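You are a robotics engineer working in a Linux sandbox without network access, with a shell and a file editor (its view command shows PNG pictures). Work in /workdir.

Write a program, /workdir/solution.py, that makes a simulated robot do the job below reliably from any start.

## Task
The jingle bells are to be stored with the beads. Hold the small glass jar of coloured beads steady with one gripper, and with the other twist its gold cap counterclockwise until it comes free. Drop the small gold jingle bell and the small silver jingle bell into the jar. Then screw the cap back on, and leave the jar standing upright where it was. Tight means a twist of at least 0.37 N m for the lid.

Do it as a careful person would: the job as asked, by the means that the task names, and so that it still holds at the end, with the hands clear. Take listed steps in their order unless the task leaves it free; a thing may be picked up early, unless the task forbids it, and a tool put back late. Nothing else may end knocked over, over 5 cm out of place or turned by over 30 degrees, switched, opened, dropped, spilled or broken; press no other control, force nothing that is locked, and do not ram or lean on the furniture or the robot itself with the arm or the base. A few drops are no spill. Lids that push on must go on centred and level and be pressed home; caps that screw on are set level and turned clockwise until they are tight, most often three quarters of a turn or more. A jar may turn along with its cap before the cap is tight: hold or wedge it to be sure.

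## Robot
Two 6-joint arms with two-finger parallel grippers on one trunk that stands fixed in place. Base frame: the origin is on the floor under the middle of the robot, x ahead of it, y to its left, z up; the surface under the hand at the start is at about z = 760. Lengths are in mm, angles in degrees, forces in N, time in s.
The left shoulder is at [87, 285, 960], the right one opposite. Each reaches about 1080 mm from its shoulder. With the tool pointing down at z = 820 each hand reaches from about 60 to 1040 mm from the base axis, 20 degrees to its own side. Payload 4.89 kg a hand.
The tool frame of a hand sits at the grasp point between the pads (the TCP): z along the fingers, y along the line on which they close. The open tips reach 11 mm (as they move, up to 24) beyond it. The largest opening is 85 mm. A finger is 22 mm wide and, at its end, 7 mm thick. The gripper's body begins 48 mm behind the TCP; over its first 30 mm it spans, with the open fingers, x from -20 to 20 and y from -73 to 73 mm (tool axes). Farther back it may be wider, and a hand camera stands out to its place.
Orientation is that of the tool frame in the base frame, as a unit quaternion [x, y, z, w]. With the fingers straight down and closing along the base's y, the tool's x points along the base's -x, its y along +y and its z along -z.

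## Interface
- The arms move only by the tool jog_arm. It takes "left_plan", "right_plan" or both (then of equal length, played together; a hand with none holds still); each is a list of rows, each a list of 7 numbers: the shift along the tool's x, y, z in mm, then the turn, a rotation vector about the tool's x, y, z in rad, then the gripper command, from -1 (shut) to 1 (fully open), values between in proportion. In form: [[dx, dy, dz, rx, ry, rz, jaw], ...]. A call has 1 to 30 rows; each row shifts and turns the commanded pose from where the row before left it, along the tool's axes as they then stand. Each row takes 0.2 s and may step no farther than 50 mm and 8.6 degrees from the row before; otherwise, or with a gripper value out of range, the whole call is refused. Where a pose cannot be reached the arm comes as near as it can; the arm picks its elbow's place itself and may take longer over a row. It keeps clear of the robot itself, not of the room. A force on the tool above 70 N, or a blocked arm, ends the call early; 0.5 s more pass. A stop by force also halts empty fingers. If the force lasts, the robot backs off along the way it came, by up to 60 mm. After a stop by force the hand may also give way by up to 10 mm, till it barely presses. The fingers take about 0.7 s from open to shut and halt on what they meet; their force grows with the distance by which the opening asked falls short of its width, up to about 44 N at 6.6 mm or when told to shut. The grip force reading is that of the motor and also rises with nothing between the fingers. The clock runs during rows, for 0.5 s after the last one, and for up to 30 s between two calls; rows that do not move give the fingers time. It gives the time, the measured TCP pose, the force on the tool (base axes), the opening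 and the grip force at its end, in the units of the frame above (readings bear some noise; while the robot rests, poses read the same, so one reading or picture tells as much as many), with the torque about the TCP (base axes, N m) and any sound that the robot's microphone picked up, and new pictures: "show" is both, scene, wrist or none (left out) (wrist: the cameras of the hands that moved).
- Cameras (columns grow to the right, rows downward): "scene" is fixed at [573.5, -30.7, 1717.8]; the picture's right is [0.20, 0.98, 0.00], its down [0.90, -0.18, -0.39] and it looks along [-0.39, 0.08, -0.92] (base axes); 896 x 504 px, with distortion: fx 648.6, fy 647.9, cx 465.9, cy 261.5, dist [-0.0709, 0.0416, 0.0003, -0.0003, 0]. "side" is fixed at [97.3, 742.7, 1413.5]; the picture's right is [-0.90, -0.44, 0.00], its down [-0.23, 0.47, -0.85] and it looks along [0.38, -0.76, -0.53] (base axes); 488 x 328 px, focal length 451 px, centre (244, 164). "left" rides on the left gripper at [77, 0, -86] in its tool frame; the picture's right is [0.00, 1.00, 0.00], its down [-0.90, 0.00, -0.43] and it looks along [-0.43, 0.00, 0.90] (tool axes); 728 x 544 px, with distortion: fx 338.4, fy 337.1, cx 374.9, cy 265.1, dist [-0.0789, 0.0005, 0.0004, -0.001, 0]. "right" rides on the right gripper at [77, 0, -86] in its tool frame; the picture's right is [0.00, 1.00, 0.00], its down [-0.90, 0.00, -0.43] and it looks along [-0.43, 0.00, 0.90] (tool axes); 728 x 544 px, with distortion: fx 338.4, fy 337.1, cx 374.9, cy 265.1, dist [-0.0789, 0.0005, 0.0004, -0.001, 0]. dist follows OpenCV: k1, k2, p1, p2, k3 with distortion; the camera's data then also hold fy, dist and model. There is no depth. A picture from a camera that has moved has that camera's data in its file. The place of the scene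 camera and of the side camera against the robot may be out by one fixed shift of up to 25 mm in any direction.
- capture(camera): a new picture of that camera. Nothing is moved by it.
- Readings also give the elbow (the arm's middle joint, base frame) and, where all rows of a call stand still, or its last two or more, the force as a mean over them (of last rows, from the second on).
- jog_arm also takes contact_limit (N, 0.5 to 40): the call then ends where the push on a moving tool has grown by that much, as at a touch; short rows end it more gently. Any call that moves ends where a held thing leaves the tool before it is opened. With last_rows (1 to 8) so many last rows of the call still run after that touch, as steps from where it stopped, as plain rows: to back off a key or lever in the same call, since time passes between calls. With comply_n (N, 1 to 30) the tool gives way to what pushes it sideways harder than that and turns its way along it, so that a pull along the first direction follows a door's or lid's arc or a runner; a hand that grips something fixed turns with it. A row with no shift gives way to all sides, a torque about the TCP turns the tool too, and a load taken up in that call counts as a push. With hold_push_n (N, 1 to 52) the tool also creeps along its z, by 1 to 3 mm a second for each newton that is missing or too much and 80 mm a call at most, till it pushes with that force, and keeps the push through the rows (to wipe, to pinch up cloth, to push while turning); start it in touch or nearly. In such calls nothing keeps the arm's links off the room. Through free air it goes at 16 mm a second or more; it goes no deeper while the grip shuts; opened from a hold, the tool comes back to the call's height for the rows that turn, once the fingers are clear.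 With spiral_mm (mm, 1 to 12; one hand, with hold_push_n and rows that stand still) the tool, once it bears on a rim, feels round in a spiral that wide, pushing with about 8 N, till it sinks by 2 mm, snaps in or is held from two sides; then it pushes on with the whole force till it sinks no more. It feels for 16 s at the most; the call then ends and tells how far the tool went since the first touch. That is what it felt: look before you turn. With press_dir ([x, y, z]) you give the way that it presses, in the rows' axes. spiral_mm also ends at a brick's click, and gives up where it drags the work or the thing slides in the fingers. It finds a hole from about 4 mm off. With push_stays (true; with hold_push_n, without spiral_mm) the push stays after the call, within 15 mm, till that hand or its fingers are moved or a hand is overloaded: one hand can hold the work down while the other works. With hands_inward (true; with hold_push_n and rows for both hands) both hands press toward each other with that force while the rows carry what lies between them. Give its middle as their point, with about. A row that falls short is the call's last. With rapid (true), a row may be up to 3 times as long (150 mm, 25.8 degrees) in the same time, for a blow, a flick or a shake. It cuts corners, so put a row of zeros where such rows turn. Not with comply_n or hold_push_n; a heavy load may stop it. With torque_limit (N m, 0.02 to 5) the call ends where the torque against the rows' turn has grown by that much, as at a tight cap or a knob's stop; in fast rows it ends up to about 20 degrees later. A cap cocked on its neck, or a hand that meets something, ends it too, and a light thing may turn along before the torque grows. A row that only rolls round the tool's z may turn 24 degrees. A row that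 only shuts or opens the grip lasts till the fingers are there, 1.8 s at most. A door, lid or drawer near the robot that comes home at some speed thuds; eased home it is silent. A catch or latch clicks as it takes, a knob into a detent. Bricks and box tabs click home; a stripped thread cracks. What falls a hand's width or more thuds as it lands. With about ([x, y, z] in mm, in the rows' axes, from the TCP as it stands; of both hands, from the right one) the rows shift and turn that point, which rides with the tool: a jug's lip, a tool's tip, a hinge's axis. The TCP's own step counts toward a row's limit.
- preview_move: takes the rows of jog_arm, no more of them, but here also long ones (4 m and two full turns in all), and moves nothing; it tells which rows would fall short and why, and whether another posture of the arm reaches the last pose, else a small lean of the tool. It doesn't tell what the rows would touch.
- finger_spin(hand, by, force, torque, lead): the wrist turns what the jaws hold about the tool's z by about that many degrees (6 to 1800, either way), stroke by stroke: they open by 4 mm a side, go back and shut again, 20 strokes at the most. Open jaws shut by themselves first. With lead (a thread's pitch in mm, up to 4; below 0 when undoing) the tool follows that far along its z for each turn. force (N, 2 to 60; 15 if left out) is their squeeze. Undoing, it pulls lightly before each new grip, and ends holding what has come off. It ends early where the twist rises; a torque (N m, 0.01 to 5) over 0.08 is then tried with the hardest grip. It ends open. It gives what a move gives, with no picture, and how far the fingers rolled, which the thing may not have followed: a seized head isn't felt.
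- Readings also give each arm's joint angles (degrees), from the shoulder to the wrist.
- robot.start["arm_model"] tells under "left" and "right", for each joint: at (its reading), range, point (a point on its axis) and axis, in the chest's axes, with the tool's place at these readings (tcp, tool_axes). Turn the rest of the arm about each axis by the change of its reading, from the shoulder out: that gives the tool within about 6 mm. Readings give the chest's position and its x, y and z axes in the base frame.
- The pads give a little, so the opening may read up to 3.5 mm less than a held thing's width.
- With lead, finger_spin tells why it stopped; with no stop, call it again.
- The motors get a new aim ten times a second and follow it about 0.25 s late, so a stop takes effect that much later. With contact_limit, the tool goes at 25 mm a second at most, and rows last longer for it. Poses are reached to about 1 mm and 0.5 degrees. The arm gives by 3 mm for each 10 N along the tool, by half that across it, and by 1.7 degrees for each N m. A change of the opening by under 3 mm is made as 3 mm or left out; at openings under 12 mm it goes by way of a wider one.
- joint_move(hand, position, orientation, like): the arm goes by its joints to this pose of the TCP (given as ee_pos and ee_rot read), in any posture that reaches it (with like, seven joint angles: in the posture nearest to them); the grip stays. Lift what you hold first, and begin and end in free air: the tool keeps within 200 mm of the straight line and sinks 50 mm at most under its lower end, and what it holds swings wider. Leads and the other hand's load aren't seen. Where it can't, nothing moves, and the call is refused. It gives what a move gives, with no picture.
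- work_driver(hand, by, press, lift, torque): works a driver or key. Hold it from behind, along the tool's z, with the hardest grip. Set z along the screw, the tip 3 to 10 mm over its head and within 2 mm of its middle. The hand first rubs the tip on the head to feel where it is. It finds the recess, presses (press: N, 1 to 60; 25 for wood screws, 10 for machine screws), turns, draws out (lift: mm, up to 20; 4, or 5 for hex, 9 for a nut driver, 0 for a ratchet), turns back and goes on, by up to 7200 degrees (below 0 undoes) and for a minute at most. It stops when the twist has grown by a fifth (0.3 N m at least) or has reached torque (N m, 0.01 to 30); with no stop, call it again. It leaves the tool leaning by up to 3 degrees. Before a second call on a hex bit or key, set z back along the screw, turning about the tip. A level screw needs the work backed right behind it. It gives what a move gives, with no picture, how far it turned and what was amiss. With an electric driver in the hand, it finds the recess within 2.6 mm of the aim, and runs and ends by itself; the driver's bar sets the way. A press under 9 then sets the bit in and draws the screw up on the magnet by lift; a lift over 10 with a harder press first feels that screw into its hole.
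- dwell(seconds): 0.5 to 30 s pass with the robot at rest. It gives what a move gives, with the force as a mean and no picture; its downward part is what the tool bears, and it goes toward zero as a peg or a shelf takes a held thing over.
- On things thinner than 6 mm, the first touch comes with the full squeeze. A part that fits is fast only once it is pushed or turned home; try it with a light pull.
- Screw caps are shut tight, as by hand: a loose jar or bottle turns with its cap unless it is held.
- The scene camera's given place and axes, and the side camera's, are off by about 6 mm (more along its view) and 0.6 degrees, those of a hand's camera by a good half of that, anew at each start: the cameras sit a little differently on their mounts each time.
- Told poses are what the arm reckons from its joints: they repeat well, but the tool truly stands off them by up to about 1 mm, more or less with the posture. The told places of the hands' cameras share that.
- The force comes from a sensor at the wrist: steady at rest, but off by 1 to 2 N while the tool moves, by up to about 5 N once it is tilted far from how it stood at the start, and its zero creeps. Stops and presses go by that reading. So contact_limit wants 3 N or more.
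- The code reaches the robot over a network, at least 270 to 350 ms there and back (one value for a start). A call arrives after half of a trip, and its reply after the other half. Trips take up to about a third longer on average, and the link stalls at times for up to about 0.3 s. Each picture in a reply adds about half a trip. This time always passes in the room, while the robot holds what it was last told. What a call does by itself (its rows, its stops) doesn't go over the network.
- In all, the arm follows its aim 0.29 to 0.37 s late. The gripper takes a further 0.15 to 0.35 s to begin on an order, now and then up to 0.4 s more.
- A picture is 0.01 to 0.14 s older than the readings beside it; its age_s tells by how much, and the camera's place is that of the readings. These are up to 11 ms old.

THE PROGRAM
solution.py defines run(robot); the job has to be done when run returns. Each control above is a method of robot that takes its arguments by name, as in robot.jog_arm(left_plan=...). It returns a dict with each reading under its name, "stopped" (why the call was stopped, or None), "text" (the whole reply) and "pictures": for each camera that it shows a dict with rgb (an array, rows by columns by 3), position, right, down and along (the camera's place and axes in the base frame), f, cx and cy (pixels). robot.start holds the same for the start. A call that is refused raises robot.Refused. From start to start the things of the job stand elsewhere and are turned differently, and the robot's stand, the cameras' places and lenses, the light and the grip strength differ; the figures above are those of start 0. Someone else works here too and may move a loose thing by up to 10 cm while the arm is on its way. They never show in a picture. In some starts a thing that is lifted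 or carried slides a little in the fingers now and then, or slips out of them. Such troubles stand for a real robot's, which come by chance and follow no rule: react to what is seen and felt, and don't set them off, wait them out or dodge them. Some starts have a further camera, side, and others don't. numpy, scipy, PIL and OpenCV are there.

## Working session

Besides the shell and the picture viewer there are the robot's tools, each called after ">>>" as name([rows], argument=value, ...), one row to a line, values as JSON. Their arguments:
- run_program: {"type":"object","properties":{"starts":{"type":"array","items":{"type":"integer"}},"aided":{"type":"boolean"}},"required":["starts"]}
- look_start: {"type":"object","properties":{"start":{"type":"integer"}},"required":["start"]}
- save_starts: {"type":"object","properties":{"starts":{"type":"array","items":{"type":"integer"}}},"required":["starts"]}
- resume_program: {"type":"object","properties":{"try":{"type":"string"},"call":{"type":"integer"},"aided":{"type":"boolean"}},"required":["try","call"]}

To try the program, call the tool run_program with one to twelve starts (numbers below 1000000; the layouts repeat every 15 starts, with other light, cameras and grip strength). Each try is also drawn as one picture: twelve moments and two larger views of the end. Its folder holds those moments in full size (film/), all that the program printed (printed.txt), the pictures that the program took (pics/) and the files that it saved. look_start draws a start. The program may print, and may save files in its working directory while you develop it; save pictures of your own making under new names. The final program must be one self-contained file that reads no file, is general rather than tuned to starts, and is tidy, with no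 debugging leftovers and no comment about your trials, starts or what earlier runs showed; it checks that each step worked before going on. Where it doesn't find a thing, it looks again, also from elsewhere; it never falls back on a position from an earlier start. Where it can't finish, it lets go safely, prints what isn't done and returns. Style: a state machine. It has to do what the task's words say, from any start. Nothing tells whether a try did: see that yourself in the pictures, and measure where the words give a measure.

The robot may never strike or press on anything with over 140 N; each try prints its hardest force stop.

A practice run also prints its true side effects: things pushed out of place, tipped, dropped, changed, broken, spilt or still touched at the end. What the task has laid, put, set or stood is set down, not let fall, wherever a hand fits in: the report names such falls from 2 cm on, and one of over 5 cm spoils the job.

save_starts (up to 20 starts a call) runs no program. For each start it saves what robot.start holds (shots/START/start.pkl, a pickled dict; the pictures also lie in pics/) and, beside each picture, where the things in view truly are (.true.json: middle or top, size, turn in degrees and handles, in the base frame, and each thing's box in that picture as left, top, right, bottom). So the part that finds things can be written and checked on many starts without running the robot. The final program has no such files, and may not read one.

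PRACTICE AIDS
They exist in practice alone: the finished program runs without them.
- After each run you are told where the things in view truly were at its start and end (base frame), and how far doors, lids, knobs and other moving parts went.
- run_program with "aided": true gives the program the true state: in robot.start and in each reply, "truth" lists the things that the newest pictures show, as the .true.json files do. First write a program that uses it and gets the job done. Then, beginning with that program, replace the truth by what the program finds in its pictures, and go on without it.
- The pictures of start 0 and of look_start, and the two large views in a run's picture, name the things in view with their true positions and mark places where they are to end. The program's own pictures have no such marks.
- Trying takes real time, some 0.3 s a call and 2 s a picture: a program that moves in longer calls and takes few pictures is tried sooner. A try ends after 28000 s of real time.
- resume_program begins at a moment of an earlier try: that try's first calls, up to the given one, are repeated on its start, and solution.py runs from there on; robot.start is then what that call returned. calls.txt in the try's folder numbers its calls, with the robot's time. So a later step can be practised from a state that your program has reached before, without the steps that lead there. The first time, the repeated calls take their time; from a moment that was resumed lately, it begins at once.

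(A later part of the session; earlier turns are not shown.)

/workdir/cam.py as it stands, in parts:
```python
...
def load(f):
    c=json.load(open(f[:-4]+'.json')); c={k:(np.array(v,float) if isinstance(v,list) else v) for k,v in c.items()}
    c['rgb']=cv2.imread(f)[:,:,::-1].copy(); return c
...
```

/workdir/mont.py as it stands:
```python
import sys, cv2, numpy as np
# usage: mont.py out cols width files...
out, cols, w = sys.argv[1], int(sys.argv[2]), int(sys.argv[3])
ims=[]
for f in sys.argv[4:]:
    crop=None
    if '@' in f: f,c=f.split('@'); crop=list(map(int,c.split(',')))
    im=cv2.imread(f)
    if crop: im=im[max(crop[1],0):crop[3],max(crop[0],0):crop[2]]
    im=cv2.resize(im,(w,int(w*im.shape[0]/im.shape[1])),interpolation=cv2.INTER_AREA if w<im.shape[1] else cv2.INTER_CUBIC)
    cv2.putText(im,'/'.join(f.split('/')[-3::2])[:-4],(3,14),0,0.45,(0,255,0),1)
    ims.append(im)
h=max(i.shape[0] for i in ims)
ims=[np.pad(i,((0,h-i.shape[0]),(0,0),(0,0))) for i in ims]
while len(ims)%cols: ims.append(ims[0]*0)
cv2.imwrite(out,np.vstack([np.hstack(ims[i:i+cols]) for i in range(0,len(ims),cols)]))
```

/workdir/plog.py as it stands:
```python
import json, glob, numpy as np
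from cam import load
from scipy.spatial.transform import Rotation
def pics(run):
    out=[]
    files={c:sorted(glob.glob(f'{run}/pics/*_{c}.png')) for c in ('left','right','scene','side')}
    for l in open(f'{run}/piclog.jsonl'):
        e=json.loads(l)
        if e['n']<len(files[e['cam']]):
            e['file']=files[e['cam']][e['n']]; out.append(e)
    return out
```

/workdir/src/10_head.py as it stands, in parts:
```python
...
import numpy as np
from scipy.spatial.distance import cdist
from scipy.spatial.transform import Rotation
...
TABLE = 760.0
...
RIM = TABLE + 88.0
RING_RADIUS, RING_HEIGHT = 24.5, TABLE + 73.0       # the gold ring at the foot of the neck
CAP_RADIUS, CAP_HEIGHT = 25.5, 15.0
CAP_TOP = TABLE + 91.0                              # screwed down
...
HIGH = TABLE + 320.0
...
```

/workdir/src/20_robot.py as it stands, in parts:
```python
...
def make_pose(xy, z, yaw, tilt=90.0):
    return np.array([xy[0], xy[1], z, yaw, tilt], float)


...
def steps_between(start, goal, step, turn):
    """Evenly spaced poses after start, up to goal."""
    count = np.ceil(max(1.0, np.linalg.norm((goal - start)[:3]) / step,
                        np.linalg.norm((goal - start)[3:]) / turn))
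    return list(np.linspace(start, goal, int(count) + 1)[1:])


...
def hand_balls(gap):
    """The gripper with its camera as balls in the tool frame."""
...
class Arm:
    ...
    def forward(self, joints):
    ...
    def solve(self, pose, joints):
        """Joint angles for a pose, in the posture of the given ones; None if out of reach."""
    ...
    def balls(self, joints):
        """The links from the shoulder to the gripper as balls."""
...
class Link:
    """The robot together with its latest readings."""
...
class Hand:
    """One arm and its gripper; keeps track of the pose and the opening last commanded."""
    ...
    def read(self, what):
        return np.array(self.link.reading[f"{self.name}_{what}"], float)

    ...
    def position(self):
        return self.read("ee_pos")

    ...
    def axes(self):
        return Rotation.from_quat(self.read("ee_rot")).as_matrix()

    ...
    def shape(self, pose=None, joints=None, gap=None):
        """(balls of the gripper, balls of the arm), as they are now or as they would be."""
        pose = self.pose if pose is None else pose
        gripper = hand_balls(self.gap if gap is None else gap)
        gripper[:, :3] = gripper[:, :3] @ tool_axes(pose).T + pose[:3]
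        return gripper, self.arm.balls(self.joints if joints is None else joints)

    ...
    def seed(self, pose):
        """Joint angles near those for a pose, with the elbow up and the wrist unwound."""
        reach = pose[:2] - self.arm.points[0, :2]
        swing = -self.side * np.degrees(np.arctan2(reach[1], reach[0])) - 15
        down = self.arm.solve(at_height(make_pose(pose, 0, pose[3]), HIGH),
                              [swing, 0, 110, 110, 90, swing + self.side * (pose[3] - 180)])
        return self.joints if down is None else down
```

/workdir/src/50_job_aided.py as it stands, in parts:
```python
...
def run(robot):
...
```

```bash
cd /workdir; for s in 3 9; do echo "== $s"; grep -E "^(left|right) [0-9]|PLAN" runs/008_start$s/printed.txt | cut -c1-110 | head -0; sed -n '/PLAN/,/== unscrew/p' runs/008_start$s/printed.txt | cut -c1-330; done; head -c 900 runs/008_start3/calls.txt; grep -l "other arm" runs/*/printed.txt
```

```text
== 3
PLAN left 232.5
== hold
travel right [ 400. -400. 1080.  180.   90.] z 1080.0 room 125.6 need 15
 #13 17s r n10 [400.0, -400.1, 1079.4] yaw 180.1 F [-0.6, 0.2, -0.2] Tz -0.01 gap 85.3 0.0 
travel left [379. 289. 930. 232.  20.] z 1080.0 room 106.6 need 15
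 #14 21s l n18 [379.0, 288.7, 929.8] yaw 232.3 F [-1.2, 0.9, 0.7] Tz 0.17 gap 85.3 0.1 
 #16 24s l n3 [378.9, 289.2, 837.7] yaw 232.3 F [-1.0, 0.8, 0.8] Tz 0.15 gap 85.3 0.0 
 #18 26s l n3 [348.0, 247.9, 818.5] yaw 232.3 F [-1.3, 1.0, 0.6] Tz 0.19 gap 85.3 0.1 
 #20 28s l n5 [316.1, 207.6, 799.5] yaw 232.1 F [-1.2, 1.2, 0.6] Tz 0.2 gap 85.3 0.1 
 #22 31s l n1 [316.1, 207.7, 799.6] yaw 232.4 F [-1.6, 1.1, 0.6] Tz 0.2 gap 57.5 44.5 
== held
== cap_hover
travel right [313. 204. 911. 278.  90.] z 1080.0 room 8.9 need 7.9
 #24 37s r n24 [314.9, 190.0, 1079.9] yaw 275.4 F [-0.3, 0.5, 0.1] Tz 0.01 gap 66.4 0.1 right hand out of reach, approached as far as the arm can: row 19 (row 19: the arm would meet the other arm; short by 14.0 mm and 2.0 degrees)
Traceback (most recent call last):
  File "solution.py", line 384, in run
    W.move(make_pose(jar, CAP_TOP + LOOK, az - STROKE), turn=15); W.look()
    ~~~~~~^^^^^^^^^^^^^^^^^^^^^^^^^^^^^^^^^^^^^^^^^^^^^^^^^^^^^^
  File "solution.py", line 235, in move
    return self.link.jog({self: rows}, **options)
           ~~~~~~~~~~~~~^^^^^^^^^^^^^^^^^^^^^^^^^
  File "solution.py", line 169, in jog
    self.reading = self.robot.jog_arm(**chunk, **options)
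                   ~~~~~~~~~~~~~~~~~~^^^^^^^^^^^^^^^^^^^^
  File "solution.py", line 531, in call
    r = getattr(s.r, name)(**k); s.n += 1
Refused: row 1 steps farther than a row can; nothing moved
== 9
PLAN left 232.5
== hold
travel right [ 400. -400. 1080.  180.   90.] z 1080.0 room 122.0 need 15
 #13 16s r n10 [400.8, -399.7, 1079.7] yaw 180.0 F [-0.1, -0.5, -0.2] Tz -0.01 gap 85.3 0.1 
travel left [379. 289. 930. 232.  20.] z 1080.0 room 106.6 need 15
 #14 21s l n18 [378.9, 287.7, 930.6] yaw 232.4 F [-0.2, 0.8, 0.3] Tz 0.1 gap 85.3 0.1 
 #16 23s l n3 [378.9, 288.1, 837.1] yaw 232.4 F [-0.4, 1.5, 0.7] Tz 0.19 gap 85.3 0.1 
 #18 25s l n3 [347.4, 247.3, 818.5] yaw 232.4 F [-0.2, 1.8, 0.4] Tz 0.16 gap 85.3 0.1 
 #20 27s l n5 [316.3, 206.2, 799.7] yaw 232.5 F [0.0, 1.7, 0.8] Tz 0.13 gap 85.3 0.0 
 #22 30s l n1 [316.3, 206.2, 799.8] yaw 232.4 F [0.1, 1.5, 0.8] Tz 0.11 gap 58.1 44.3 
== held
== cap_hover
travel right [315. 203. 911. 278.  90.] z 1080.0 room 10.0 need 9.0
 #24 36s r n24 [316.5, 191.0, 1079.9] yaw 275.6 F [-0.2, 0.0, -0.2] Tz -0.01 gap 66.3 0.0 right hand out of reach, approached as far as the arm can: row 19 (row 19: the arm would meet the other arm; short by 13.0 mm and 2.0 degrees)
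Traceback (most recent call last):
  File "solution.py", line 384, in run
    W.move(make_pose(jar, CAP_TOP + LOOK, az - STROKE), turn=15); W.look()
    ~~~~~~^^^^^^^^^^^^^^^^^^^^^^^^^^^^^^^^^^^^^^^^^^^^^^^^^^^^^^
  File "solution.py", line 235, in move
    return self.link.jog({self: rows}, **options)
           ~~~~~~~~~~~~~^^^^^^^^^^^^^^^^^^^^^^^^^
  File "solution.py", line 169, in jog
    self.reading = self.robot.jog_arm(**chunk, **options)
                   ~~~~~~~~~~~~~~~~~~^^^^^^^^^^^^^^^^^^^^
  File "solution.py", line 531, in call
    r = getattr(s.r, name)(**k); s.n += 1
Refused: row 1 steps farther than a row can; nothing moved
1 2.9 s jog_arm
2 3.3 s capture
3 3.8 s capture
4 5.6 s jog_arm
5 5.9 s capture
6 6.4 s capture
7 8.6 s jog_arm
8 8.9 s capture
9 9.5 s capture
10 11.2 s jog_arm
11 11.6 s capture
12 12.1 s capture
13 16.7 s jog_arm
14 21.3 s jog_arm
15 21.7 s capture
16 23.5 s jog_arm
17 23.8 s capture
18 25.6 s jog_arm
19 26.0 s capture
20 28.2 s jog_arm
21 28.5 s capture
22 31.2 s jog_arm
23 31.6 s capture
24 37.0 s jog_arm
25 37.3 s capture
runs/008_start1/printed.txt
runs/008_start10/printed.txt
runs/008_start11/printed.txt
runs/008_start12/printed.txt
runs/008_start3/printed.txt
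runs/008_start4/printed.txt
runs/008_start5/printed.txt
runs/008_start6/printed.txt
runs/008_start7/printed.txt
runs/008_start9/printed.txt
```

```bash
cd /workdir; grep -h -B1 "other arm" runs/008_start{1,10,11,12,4,5,6,7}/printed.txt | cut -c1-260 | sed 's/F \[.*gap [0-9. ]*//' | head -30; python3 - <<'E'
import pickle,numpy as np
exec(open('src/10_head.py').read()+open('src/20_robot.py').read())
st=pickle.load(open('shots/3/start.pkl','rb'))
class R: start=st
link=Link(R); L,Rr=Hand(link,'left'),Hand(link,'right')
g=np.array([316.1,207.7,799.6,232.4,20]); q=L.seed(g)
for p in steps_between(make_pose(g,HIGH,232.4),g,60,15): q=L.arm.solve(p,q)
print(q)
w=np.array([314.9,190,1079.9,275.4,90]); qw=Rr.arm.solve(w,Rr.seed(w)); print(qw)
a=np.vstack(L.shape(g,q,58)); b=np.vstack(Rr.shape(w,qw,66))
D=cdist(a[:,:3],b[:,:3])-a[:,3:]-b[:,3]; i,j=np.unravel_index(D.argmin(),D.shape); print(D.min(),a[i],b[j])
print(L.arm.forward(q)[2].round()); print(Rr.arm.forward(qw)[2].round())
E
```

```text
travel right [421. 189. 835. 188.  90.] z 850.9 room -25.2 need -26.2
 #120 202s r n3 [418.9, 186.3, 846.2] yaw 188.0 stops so far: 1, the hardest at 76 N stopped in row 3 (right hand): the force on the tool passed its limit at 76 N (the readings are from after the stop) (hand on the othe
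--
travel right [368. 241. 835. 188.  90.] z 948.0 room -13.5 need -3.0
 #94 163s r n17 [422.7, 227.2, 947.9] yaw 240.3 right hand out of reach, approached as far as the arm can: row 7 (row 7: the arm would meet the other arm; short by 8.0 mm and 8.0 degrees)
--
 #76 125s r n17 [417.9, 201.1, 835.0] yaw 187.5 
 #78 127s r n5 [418.1, 201.4, 834.7] yaw 187.7 stopped in row 2 (right hand): the force on the tool changed by as much as was asked (hand on the other arm); the commanded pose now lies on the row's
--
travel right [236.  35. 826. 165. 105.] z 955.0 room -2.0 need 15
 #60 109s r n22 [242.7, 14.6, 954.5] yaw 172.4 right hand out of reach, approached as far as the arm can: row 18 (row 18: the arm would meet the other arm; short by 20.0 mm and 7.0 degrees)
--
travel right [ 228. -148.  882.  218.   90.] z 942.0 room 9.0 need 8.0
 #67 124s r n20 [238.9, 34.3, 913.4] yaw 165.3 right hand out of reach, approached as far as the arm can: row 6 (row 6: the arm would meet the other arm; short by 10.0 mm and 0.0 degrees)
--
== bell_dropped
 #75 133s r n3 [390.5, 270.7, 934.9] yaw 277.3 right hand out of reach, approached as far as the arm can: row 3 (row 3: the arm would meet the other arm; short by 19.0 mm and 0.0 degrees)
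--
== bell_dropped
 #92 161s r n3 [391.2, 270.1, 934.9] yaw 277.4 right hand out of reach, approached as far as the arm can: row 3 (row 3: the arm would meet the other arm; short by 19.0 mm and 0.0 degrees)
--
travel right [380.  91. 835. 278.  90.] z 978.0 room -5.8 need -3.2
 #94 155s r n11 [248.3, 195.2, 953.3] yaw 277.7 right hand out of reach, approached as far as the arm can: row 1 (row 1: the arm would meet the other arm; short by 25.0 mm and 0.0 degrees)
 #96 158s r n20 [258.2, 188.2, 942.3] yaw 278.0 stopped in row 3 (right hand): the force on the tool changed by as much as was asked (hand on the other arm); the commanded pose now lies on the row's
--
travel right [441. -29. 828. 180.  90.] z 978.0 room 8.6 need -3.5
 #77 132s r n19 [274.3, 156.0, 973.4] yaw 277.7 right hand out of reach, approached as far as the arm can: row 1 (row 1: the arm would meet the other arm; short by 5.0 mm and 0.0 degrees)
--
 #106 198s r n24 [401.3, 137.6, 835.3] yaw 232.4 
 #108 200s r n5 [401.5, 138.1, 830.8] yaw 232.4 stopped in row 2 (right hand): the force on the tool changed by as much as was asked (hand on the other arm); the commanded pose now lies on the row's
[-15.09689398  26.73025104 132.33659526  93.65899003  55.28755495
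  14.60228419]
[ 55.62697686  21.63414112  73.18794084  94.82965434  90.00010876
 -39.77708291]
33.648992657846264 [ 280.47216457  336.64858643 1339.48421653   66.        ] [ 314.89714063  189.9976051  1321.99628725   52.        ]
[[  60.  420.  960.]
 [  96.  287.  960.]
 [ 246.  463. 1339.]
 [ 382.  500.  973.]
 [ 415.  377.  973.]
 [ 398.  313.  848.]]
[[  60. -420.  960.]
 [ -54. -342.  960.]
 [ 143. -287. 1355.]
 [ 363.   36. 1322.]
 [ 258.  107. 1322.]
 [ 315.  190. 1222.]]
```

```bash
cd /workdir; python3 - <<'E'
import pickle,numpy as np,re,glob
exec(open('src/10_head.py').read()+open('src/20_robot.py').read())
def name(i,n_g,arm,q):
    return 'grip' if i<n_g else 'arm%d'%(i-n_g)
for s in (1,3,4,5,6,7,9,10,11,12):
    st=pickle.load(open(f'shots/{s}/start.pkl','rb'))
    class R: start=st
    link=Link(R); Hs={'l':Hand(link,'left'),'r':Hand(link,'right')}
    last={}; hold=None
    for l in open(f'runs/008_start{s}/printed.txt'):
        if l.startswith('PLAN'): hold=l.split()[1][0]
        m=re.match(r' #(\d+) \S+ (.) n\d+ (\[.*?\]) yaw (\S+).*gap (\S+)',l)
        if not m: continue
        h=m[2]; p=np.array(eval(m[3])); last[h]=(np.r_[p,float(m[4]),20 if h==hold and p[2]<850 else 90],float(m[5]))
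        if 'other arm' in l:
            sh={}
            for k in 'lr':
                g,gap=last[k]; H=Hs[k]; q=H.seed(g)
                for p in steps_between(make_pose(g,HIGH,g[3]),g,60,15): q=H.arm.solve(p,q) if q is not None else None
                sh[k]=H.shape(g,q,gap) if q is not None else None
            if None in sh.values(): print(s,m[1],'noik'); continue
            a,b=np.vstack(sh['l']),np.vstack(sh['r'])
            D=cdist(a[:,:3],b[:,:3])-a[:,3:]-b[:,3]; i,j=np.unravel_index(D.argmin(),D.shape)
            print(s,m[1],'hold',hold,'HIT' if 'hand on' in l else 'block',round(D.min(),1),'l',a[i].round(),i<len(sh['l'][0]),'r',b[j].round(),j<len(sh['r'][0]))
E
```

```text
1 120 hold l HIT -13.3 l [440. 211. 910.  19.] True r [417. 198. 914.  21.] True
3 24 hold l block 33.6 l [ 280.  337. 1339.   66.] False r [ 315.  190. 1322.   52.] False
4 75 hold l block 0.7 l [440. 281. 910.  19.] True r [414. 279. 919.   8.] True
4 92 hold l block 0.4 l [440. 281. 910.  19.] True r [414. 278. 919.   8.] True
5 94 hold l block 8.2 l [ 195.  295. 1231.   58.] False r [ 248.  195. 1205.   50.] False
5 96 hold l HIT -4.4 l [301. 193. 910.  19.] True r [297. 189. 932.   8.] True
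6 77 hold l block 27.6 l [327. 154. 911.  19.] True r [299. 154. 958.   8.] True
7 108 hold l HIT -1.7 l [444. 194. 910.  19.] True r [428. 173. 927.  14.] True
9 24 hold l block 32.3 l [ 280.  336. 1339.   66.] False r [ 316.  191. 1322.   52.] False
10 94 hold l block 32.6 l [512. 214. 910.  19.] True r [459. 212. 938.   8.] True
11 78 hold l HIT -5.6 l [414. 251. 811.  15.] True r [418. 241. 825.   8.] True
12 60 hold l block 36.7 l [348.  40. 942.  52.] False r [251.  38. 944.   8.] True
12 67 hold l block 27.1 l [348.  40. 942.  52.] False r [ 283.   31. 1009.   14.] True
```

```bash
cd /workdir
python3 - <<'E'
from plog import *
import subprocess
fs=[]
for s,tags in ((2,['cap_hover','bell_dropped','bell_dropped_top','bell_over','bell_hover','cap_parked']),(5,['cap_hover','bell_dropped','bell_dropped_top','bell_over','bell_hover','cap_carried']),(8,['cap_hover','bell_dropped','bell_dropped_top','bell_in_hand','bell_hover','cap_over'])):
    P=pics(f'runs/008_start{s}')
    for t in tags:
        e=[e for e in P if e['tag']==t and e['cam']=='right'][-1]; fs.append(e['file']+'@235,150,515,450')
subprocess.run(['python3','mont.py','tmp/a.png','6','280']+fs)
E
```

```text
(no output)
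```

View /workdir/tmp/a.png

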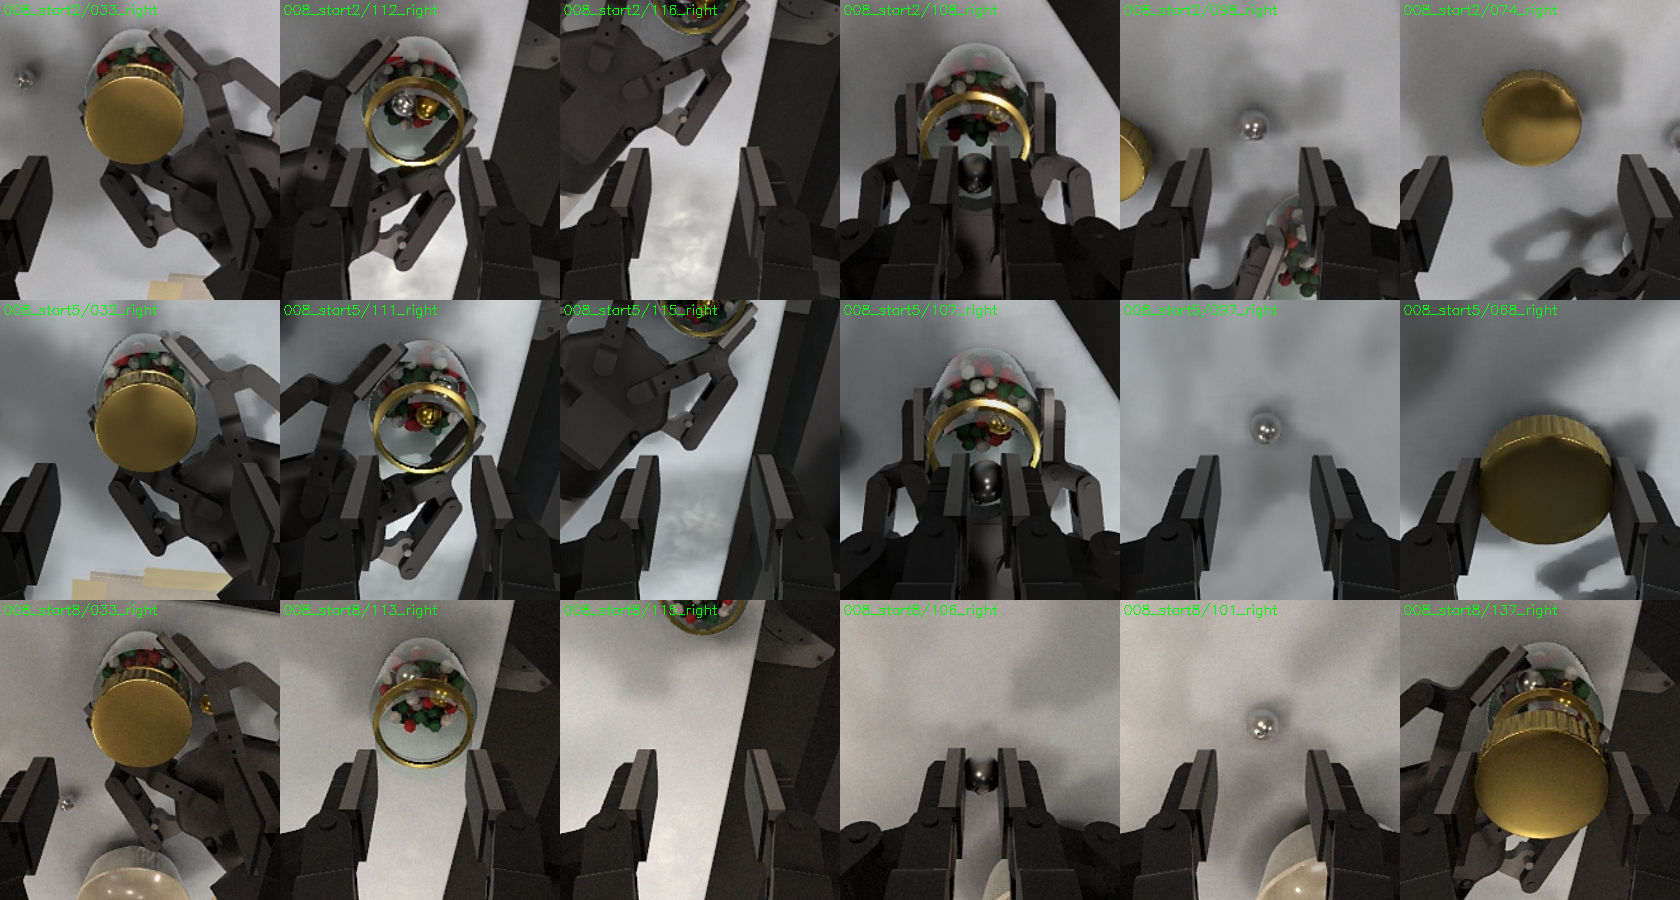

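```bash
cd /workdir; cat > src/30_view.py <<'E'


# ---------------------------------------------------------------- seeing

class View:
    """A picture with the model of its camera; `balls` are the parts of the robot that may be in it."""

    def __init__(self, picture, balls):
        self.position = np.array(picture["position"], float)
        self.axes = np.array([picture["right"], picture["down"], picture["along"]], float)
        self.focal = np.array([picture["f"], picture.get("fy", picture["f"])], float)
        self.centre = np.array([picture["cx"], picture["cy"]], float)
        self.dist = np.array(picture.get("dist", np.zeros(5)), float)
        self.rgb = np.asarray(picture["rgb"], np.float32)
        self.free = np.ones(self.rgb.shape[:2], np.float32)
        depths = (balls[:, :3] - self.position) @ self.axes[2]
        for pixel, depth, radius in zip(self.project(balls[:, :3]), depths, balls[:, 3]):
            if depth > radius and np.abs(pixel).max() < 2000:
                size = 1.1 * self.focal[0] * radius / depth
                cv2.circle(self.free, tuple(int(v) for v in pixel), int(size), 0, -1)

    def project(self, points):
        """Pixels (column, row) of points; far off the picture for those out of view."""
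        local = ((points - self.position) @ self.axes.T).astype(np.float32)
        depth = np.maximum(local[..., 2], 1e-3)
        x, y = local[..., 0] / depth, local[..., 1] / depth
        k1, k2, p1, p2, k3 = map(float, self.dist)
        r2 = np.minimum(x * x + y * y, 3.0)
        gain = 1 + r2 * (k1 + r2 * (k2 + r2 * k3))
        x, y = np.clip(x, -9, 9), np.clip(y, -9, 9)
        u = x * gain + 2 * p1 * x * y + p2 * (r2 + 2 * x * x)
        v = y * gain + p1 * (r2 + 2 * y * y) + 2 * p2 * x * y
        return (np.stack([u, v], -1) * self.focal + self.centre).astype(np.float32)

    def sample(self, points, *images):
        """The images' values at a 2D array of points; zero outside the picture."""
        pixels = self.project(points)
        return [cv2.remap(image, pixels, None, cv2.INTER_LINEAR) for image in images]

    def onto_plane(self, points, z):
        """Where points would be taken to lie if they were at the height z."""
        rays = points - self.position
        return self.position + rays * (z - self.position[2]) / rays[..., 2:]
E
cat > vlib.py <<'E'
import json,glob,pickle,numpy as np,cv2,time
from plog import pics, load
exec(open('src/10_head.py').read()+open('src/20_robot.py').read()+open('src/30_view.py').read())
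def view(e):
    c=load(e['file']); A=Rotation.from_quat(e['rot']).as_matrix()
    b=hand_balls(e['gap']); b[:,:3]=b[:,:3]@A.T+e['pos']
    v=View(c,b); v.A=A; v.tcp=np.array(e['pos']); return v
RUNS=['runs/007_start0']+[f'runs/008_start{s}' for s in range(1,13)]
def tile(ims,cols,f):
    h=max(i.shape[0] for i in ims); w=max(i.shape[1] for i in ims)
    ims=[np.clip(i if i.ndim==3 else np.dstack([i]*3),0,255).astype(np.uint8) for i in ims]
    ims=[np.pad(i,((0,h-i.shape[0]),(0,w-i.shape[1]),(0,0))) for i in ims]
    while len(ims)%cols: ims.append(ims[0]*0)
    cv2.imwrite(f,np.vstack([np.hstack(ims[i:i+cols]) for i in range(0,len(ims),cols)])[:,:,::-1])
E
python3 - <<'E'
from vlib import *
P=pics('runs/008_start2'); ims=[]
for t in ('survey','cap_hover','bell_hover','bell_in_hand'):
    e=[e for e in P if e['tag']==t and e['cam']=='right'][0]; v=view(e)
    im=np.sqrt(v.rgb/255)*255; im[...,0]+=60*(1-v.free); ims.append(cv2.resize(im[270:],None,fx=.8,fy=.8))
tile(ims,2,'tmp/a.png')
E
```

```text
(no output)
```

View /workdir/tmp/a.png

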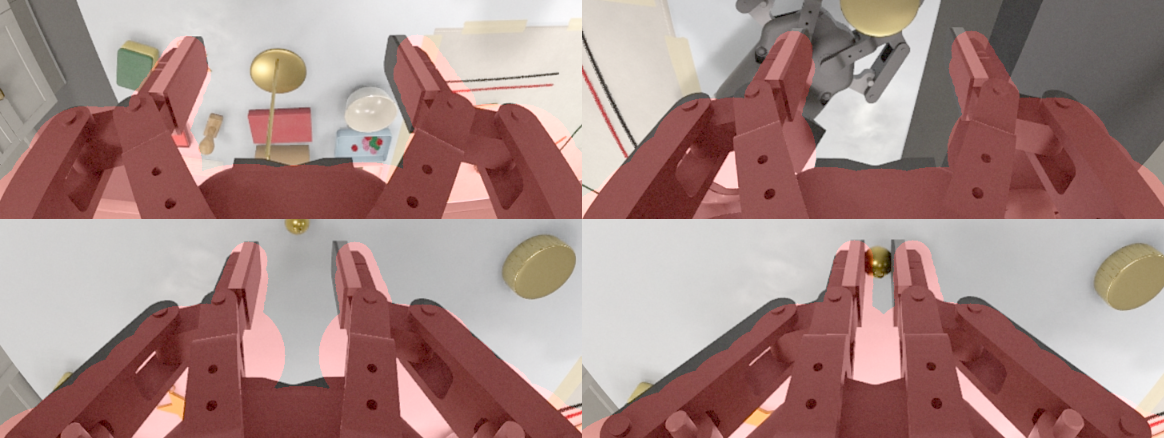

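```bash
cd /workdir; cat > src/30_view.py <<'E'


# ---------------------------------------------------------------- seeing

def blur(image, sigma):
    return cv2.GaussianBlur(image, (0, 0), sigma)


def level_grid(low, high, z, pitch):
    """Points of a level grid between two corners, x along the columns and y along the rows."""
    x, y = np.meshgrid(np.arange(low[0], high[0], pitch), np.arange(low[1], high[1], pitch))
    return np.dstack([x, y, np.full(x.shape, z)])


def spokes(centre, angles, radii):
    """Points at the radii (columns) along level spokes (rows) round a centre."""
    ways = np.column_stack([np.cos(angles), np.sin(angles), np.zeros(len(angles))])
    return centre + ways[:, None] * np.asarray(radii, float)[:, None]


def band_kernel(inner, outer, pitch):
    """Averages over a ring-shaped band."""
    reach = np.ceil(outer / pitch)
    distance = np.hypot(*np.mgrid[-reach:reach + 1, -reach:reach + 1]) * pitch
    band = ((inner <= distance) & (distance <= outer)).astype(np.float32)
    return band / band.sum()


def peaks(score, least, apart, most):
    """Indices of the highest local maxima."""
    top = (score == cv2.dilate(score, np.ones((apart, apart), np.uint8))) & (score > least)
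    return sorted(zip(*np.nonzero(top)), key=lambda index: -score[index])[:most]


class View:
    """A picture with the model of its camera; `balls` are the parts of the robot that may be in it."""

    def __init__(self, picture, balls):
        self.position = np.array(picture["position"], float)
        self.axes = np.array([picture["right"], picture["down"], picture["along"]], float)
        self.focal = np.array([picture["f"], picture.get("fy", picture["f"])], float)
        self.centre = np.array([picture["cx"], picture["cy"]], float)
        self.dist = np.array(picture.get("dist", np.zeros(5)), float)

        rgb = np.asarray(picture["rgb"], np.float32)
        grey = rgb.mean(axis=2)
        light = (grey > np.percentile(grey, 70)) & (rgb.max(axis=2) < 250)
        white = np.median(rgb[light], axis=0) if light.any() else np.full(3, 250, np.float32)
        self.rgb = rgb / white          # the table is about 1 in each colour
        red, green, blue = cv2.split(self.rgb)
        self.grey = (red + green + blue) / 3
        self.yellow = np.minimum(red, 1.25 * green) - blue - np.maximum(green - red, 0)
        self.gold = blur(self.yellow, 0.7) / (blur(red, 0.7) + 0.08)
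        self.beads = (np.maximum(red - 1.9 * green, green - 1.25 * red) > 0.03).astype(np.float32)

        self.free = np.ones(grey.shape, np.float32)
        depths = (balls[:, :3] - self.position) @ self.axes[2]
        for pixel, depth, radius in zip(self.project(balls[:, :3]), depths, balls[:, 3]):
            if depth > radius and np.abs(pixel).max() < 2000:
                size = 1.1 * self.focal[0] * radius / depth
                cv2.circle(self.free, tuple(int(v) for v in pixel), int(size), 0, -1)

    def project(self, points):
        """Pixels (column, row) of points; off the picture for those out of view."""
        local = ((points - self.position) @ self.axes.T).astype(np.float32)
        depth = np.maximum(local[..., 2], 1e-3)
        x, y = np.clip(local[..., 0] / depth, -9, 9), np.clip(local[..., 1] / depth, -9, 9)
        k1, k2, p1, p2, k3 = map(float, self.dist)
        r2 = np.minimum(x * x + y * y, 3.0)
        gain = 1 + r2 * (k1 + r2 * (k2 + r2 * k3))
        u = x * gain + 2 * p1 * x * y + p2 * (r2 + 2 * x * x)
        v = y * gain + p1 * (r2 + 2 * y * y) + 2 * p2 * x * y
        return (np.stack([u, v], -1) * self.focal + self.centre).astype(np.float32)

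    def sample(self, points, *images):
        """The images' values at a 2D array of points; zero outside the picture."""
        pixels = self.project(points)
        return [cv2.remap(image, pixels, None, cv2.INTER_LINEAR) for image in images]

    def onto_plane(self, points, z):
        """Where the points would be taken to lie if they were at the height z."""
        rays = points - self.position
        return self.position + rays * (z - self.position[2]) / rays[..., 2:]

    def bearing(self, point):
        """Direction from the camera to a point, seen from above, in radians."""
        return np.arctan2(*(point - self.position)[1::-1])


def fit_circle(view, centre, radius, angles, response, reach):
    """Shift a level circle onto the peaks of a response to the yellow along its spokes.

    Returns its centre and the share of the spokes whose peak lies on it.
    """
    centre = np.array(centre, float)
    ways = np.column_stack([np.cos(angles), np.sin(angles)])
    pixel = np.linalg.norm(centre - view.position) / view.focal[0]
    for width in (reach, reach, reach / 2, 3 * pixel, 3 * pixel):
        pitch = pixel / 4
        offsets = np.arange(-width - 4 * pixel, width + 4 * pixel, pitch)
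        profiles = np.mean([view.sample(spokes(centre, angles + side, radius + offsets), view.yellow)[0]
                            for side in (-0.02, 0.0, 0.02)], axis=0)
        strength = response(profiles, pitch) * (np.abs(offsets) <= width)
        misses, weights = offsets[strength.argmax(axis=1)], np.clip(strength.max(axis=1) / 0.08, 0, 1)
        shift = np.zeros(2)
        for scale in np.geomspace(width, 0.7 * pixel, 8):
            trust = weights / (1 + ((misses - ways @ shift) / scale) ** 2) ** 2
            shift = np.linalg.solve((ways.T * trust) @ ways + 1e-3 * np.eye(2), (ways.T * trust) @ misses)
        centre[:2] += shift
    on_circle = (np.abs(misses - ways @ shift) < max(1.5 * pixel, 0.8)) & (weights > 0.4)
    return centre, float(on_circle.mean())


def falling_edge(profiles, _pitch):
    return -8 * np.gradient(gaussian_filter1d(profiles, 3, axis=1), axis=1)


def thin_band(profiles, pitch):
    return 2 * (gaussian_filter1d(profiles, 1.0 / pitch, axis=1) - gaussian_filter1d(profiles, 2.5 / pitch, axis=1))


def fit_cap(view, top, reach=5.0):
    """The middle of the cap's top, by the far part of its edge."""
    angles = view.bearing(top) + np.radians(np.linspace(-100, 100, 50))
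    return fit_circle(view, top, CAP_RADIUS, angles, falling_edge, reach)


def fit_ring(view, centre, reach=5.0, arc=180):
    """The middle of the open neck's ring; `arc` is how much is in sight either side of its near point."""
    angles = view.bearing(centre) + np.pi + np.radians(np.linspace(-arc, arc, 60))
    return fit_circle(view, centre, RING_RADIUS, angles, thin_band, reach)


def gold_circles(view, low, high, z, inside, outside):
    """Places at the height z where a band round them is gold and other bands aren't."""
    pitch = 1.5
    grid = level_grid(np.subtract(low, 35), np.add(high, 35), z, pitch)
    gold = np.clip(view.sample(grid, view.gold)[0], 0, 0.45)
    score = cv2.filter2D(gold, -1, band_kernel(*inside, pitch))
    score -= np.mean([cv2.filter2D(gold, -1, band_kernel(*band, pitch)) for band in outside], axis=0)
    return [grid[index] for index in peaks(score, 0.06, 15, 6)]


def find_caps(view, low, high, z):
    """(top, how sure) of the caps between two corners whose top is at the height z."""
    found = []
    for guess in gold_circles(view, low, high, z, (19, 25), [(27, 33)]):
        away = spokes(np.zeros(3), [view.bearing(guess)], [1.0])[0, 0]
        top, share = max((fit_cap(view, guess + step * away) for step in (0, 6, 12)), key=lambda fit: fit[1])
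        face = view.sample(spokes(top, np.radians(np.arange(0, 360, 10)), [5, 11, 17, 23]), view.gold, view.grey)
        filled = np.mean((face[0] > 0.2) | (face[1] > 1.05))
        found.append((top, share * filled))
    return sorted(found, key=lambda item: -item[1])


def find_rings(view, low, high):
    """(middle, how sure) of the open necks between two corners."""
    guesses = gold_circles(view, low, high, RING_HEIGHT, (RING_RADIUS - 2, RING_RADIUS + 2),
                           [(RING_RADIUS - 9, RING_RADIUS - 4), (RING_RADIUS + 4, RING_RADIUS + 9)])
    return sorted((fit_ring(view, guess) for guess in guesses), key=lambda item: -item[1])


def bead_share(view, xy):
    """How much of a jar's filling would show red or green, if it stood there."""
    layers = [spokes(np.r_[xy[:2], TABLE + z], np.radians(np.arange(0, 360, 15)), [8, 15, 22]) for z in (10, 22, 34)]
    return float(view.sample(np.vstack(layers), view.beads)[0].mean())
E
sed -i 's/^from scipy.spatial.distance import cdist/from scipy.ndimage import gaussian_filter1d\nfrom scipy.spatial.distance import cdist/' src/10_head.py
sed -i 's/^RING_RADIUS, RING_HEIGHT = 24.5/RING_RADIUS, RING_HEIGHT = 23.5/' src/10_head.py
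cat > t_cap.py <<'E'
from vlib import *
import sys
for r in RUNS:
    P=pics(r); out=[]
    for e in P:
        if e['cam'] in('left','right') and e['tag'] in sys.argv[1:]:
            if e['tag']=='hold' and r.endswith('8') and e['call']>30: continue
            v=view(e); T=np.array(e['things']['bead jar'][0]['centre'])[:2]
            f=find_caps(v,(150,-450),(750,450),CAP_TOP)
            f=[(t,s,bead_share(v,t)) for t,s in f]
            good=[x for x in f if np.linalg.norm(x[0][:2]-T)<12]; bad=[x for x in f if np.linalg.norm(x[0][:2]-T)>=12]
            px=v.project(np.r_[T,CAP_TOP]); vis=20<px[0]<708 and 20<px[1]<330
            s='%s'%e['cam'][0]
            s+='(%.1f,%.1f|%.2f %.2f)'%(*(good[0][0][:2]-T),*good[0][1:]) if good else ('MISS' if vis else '-')
            if bad and bad[0][1]>0.4: s+='!%.2f/%.2f'%bad[0][1:]
            out.append(s)
    print(r[-7:],' '.join(out))
E
time python3 t_cap.py hold cap_hover
```

```text
_start0 l(1.2,-7.0|1.00 0.12)!0.46/0.00 lMISS!0.94/0.14 l(0.3,-11.1|0.86 0.22)!0.66/0.00 l(0.9,-9.0|0.80 0.09) r(1.9,1.8|1.00 0.09) r(1.3,-1.7|1.00 0.09) l(5.1,10.4|0.12 0.06)!0.46/0.00 lMISS!0.70/0.00 l(-1.8,-3.4|0.09 0.11)!0.70/0.00 lMISS
_start1 l(0.4,2.9|0.99 0.07)!0.48/0.00 l(2.3,4.6|0.72 0.18)!0.80/0.00 l(2.2,4.3|0.72 0.20)!0.48/0.00 l(1.8,3.5|0.92 0.06) r(0.2,4.4|0.86 0.12) r(3.0,-1.4|1.00 0.10)
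_start2 l(2.5,-0.4|0.99 0.08) l(4.2,2.6|0.68 0.11) l(4.5,1.9|0.78 0.11) l(3.3,1.5|0.74 0.09) r(3.4,-4.6|0.62 0.07) r(-3.8,-3.9|0.60 0.12)
_start3 l(-6.9,-1.6|0.82 0.04)!0.41/0.00 l(-7.7,-3.7|0.94 0.18) l(-6.6,-2.5|0.85 0.20) l(-5.2,-0.8|1.00 0.07) r(2.1,4.0|1.00 0.03)
_start4 l(-1.1,-4.7|0.69 0.09)!0.52/0.00 l(-0.5,-3.7|0.99 0.19) l(0.2,-2.1|0.87 0.22) l(0.6,-0.5|0.88 0.06) r(-0.0,1.3|0.90 0.05) r(0.4,-0.7|1.00 0.08)
_start5 l(-0.1,-10.4|1.00 0.09)!0.42/0.00 lMISS!0.88/0.12 lMISS!0.80/0.15 lMISS!0.82/0.12 r(-1.6,-0.1|1.00 0.08) r(0.1,2.3|0.98 0.12)!0.48/0.00
_start6 l(-4.0,-0.5|1.00 0.12)!0.50/0.00 l(-3.7,-0.5|0.88 0.15) l(-3.6,0.0|0.90 0.18) l(-4.3,0.4|0.86 0.12) r(2.8,6.4|0.88 0.04) r(7.5,-2.9|0.86 0.09)
_start7 l(0.5,1.1|0.98 0.15)!0.58/0.00 l(2.6,3.4|0.76 0.18)!0.81/0.00 l(2.7,3.4|0.68 0.20)!0.54/0.00 l(1.9,3.8|0.84 0.18) r(2.0,-0.2|0.86 0.03) r(0.0,-3.1|1.00 0.03) l(-0.4,-1.2|0.84 0.22)!0.56/0.00 l(-0.1,-1.7|0.65 0.19)!0.80/0.00 l(-0.4,-1.2|0.64 0.27)!0.47/0.00 l(-0.0,-0.5|0.69 0.15)
_start8 l(-1.7,2.4|1.00 0.08) l(-0.8,3.0|0.88 0.16) l(-1.4,2.7|1.00 0.21) l(-1.8,2.6|1.00 0.04) r(-0.4,-3.5|0.74 0.05) r(-3.4,-0.5|0.70 0.11)
_start9 l(0.4,1.7|0.98 0.09)!0.49/0.00 l(3.2,5.1|0.84 0.13) l(2.1,5.0|0.52 0.14) l(1.4,4.9|0.67 0.09) r(-3.8,-3.0|1.00 0.04)
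start10 l(0.6,-1.8|1.00 0.14)!0.58/0.00 l(0.5,-3.1|1.00 0.20)!0.72/0.00 l(1.3,-3.0|1.00 0.23)!0.64/0.00 l(1.9,-2.0|1.00 0.09)!0.49/0.00 r(5.4,-1.5|0.92 0.05) r(-1.1,-5.3|1.00 0.08)
start11 l(-1.7,-0.8|0.86 0.12)!0.66/0.00 l(1.7,1.4|0.88 0.20)!0.68/0.00 l(0.6,2.4|0.68 0.19)!0.66/0.00 l(-0.1,1.8|0.72 0.16) r(2.3,-2.3|0.60 0.07) r(-1.0,-1.6|0.90 0.06)
start12 l(3.8,6.6|0.92 0.10) l(5.6,6.9|0.72 0.19) l(5.0,6.5|0.86 0.22) l(4.4,6.8|0.82 0.08) r(2.8,-2.9|0.68 0.09)!0.50/0.00 r(-3.9,-4.2|0.64 0.16)
real	0m14.180s
user	0m14.121s
sys	0m0.210s
```

```bash
cd /workdir; python3 - <<'E'
from vlib import *
ims=[]
for r,c in (('runs/008_start2','left'),('runs/008_start5','left'),('runs/008_start6','right')):
    e=[e for e in pics(r) if e['tag']=='survey' and e['cam']==c][3]; im=load(e['file'])['rgb']
    im=(im/255.)**.6*255
    ims.append(cv2.resize(im[290:450,160:300],None,fx=3,fy=3,interpolation=cv2.INTER_CUBIC))
    ims.append(cv2.resize(im[290:450,440:580],None,fx=3,fy=3,interpolation=cv2.INTER_CUBIC))
tile([ims[i] for i in (0,1,2,3)],4,'tmp/a.png')
E
```

```text
(no output)
```

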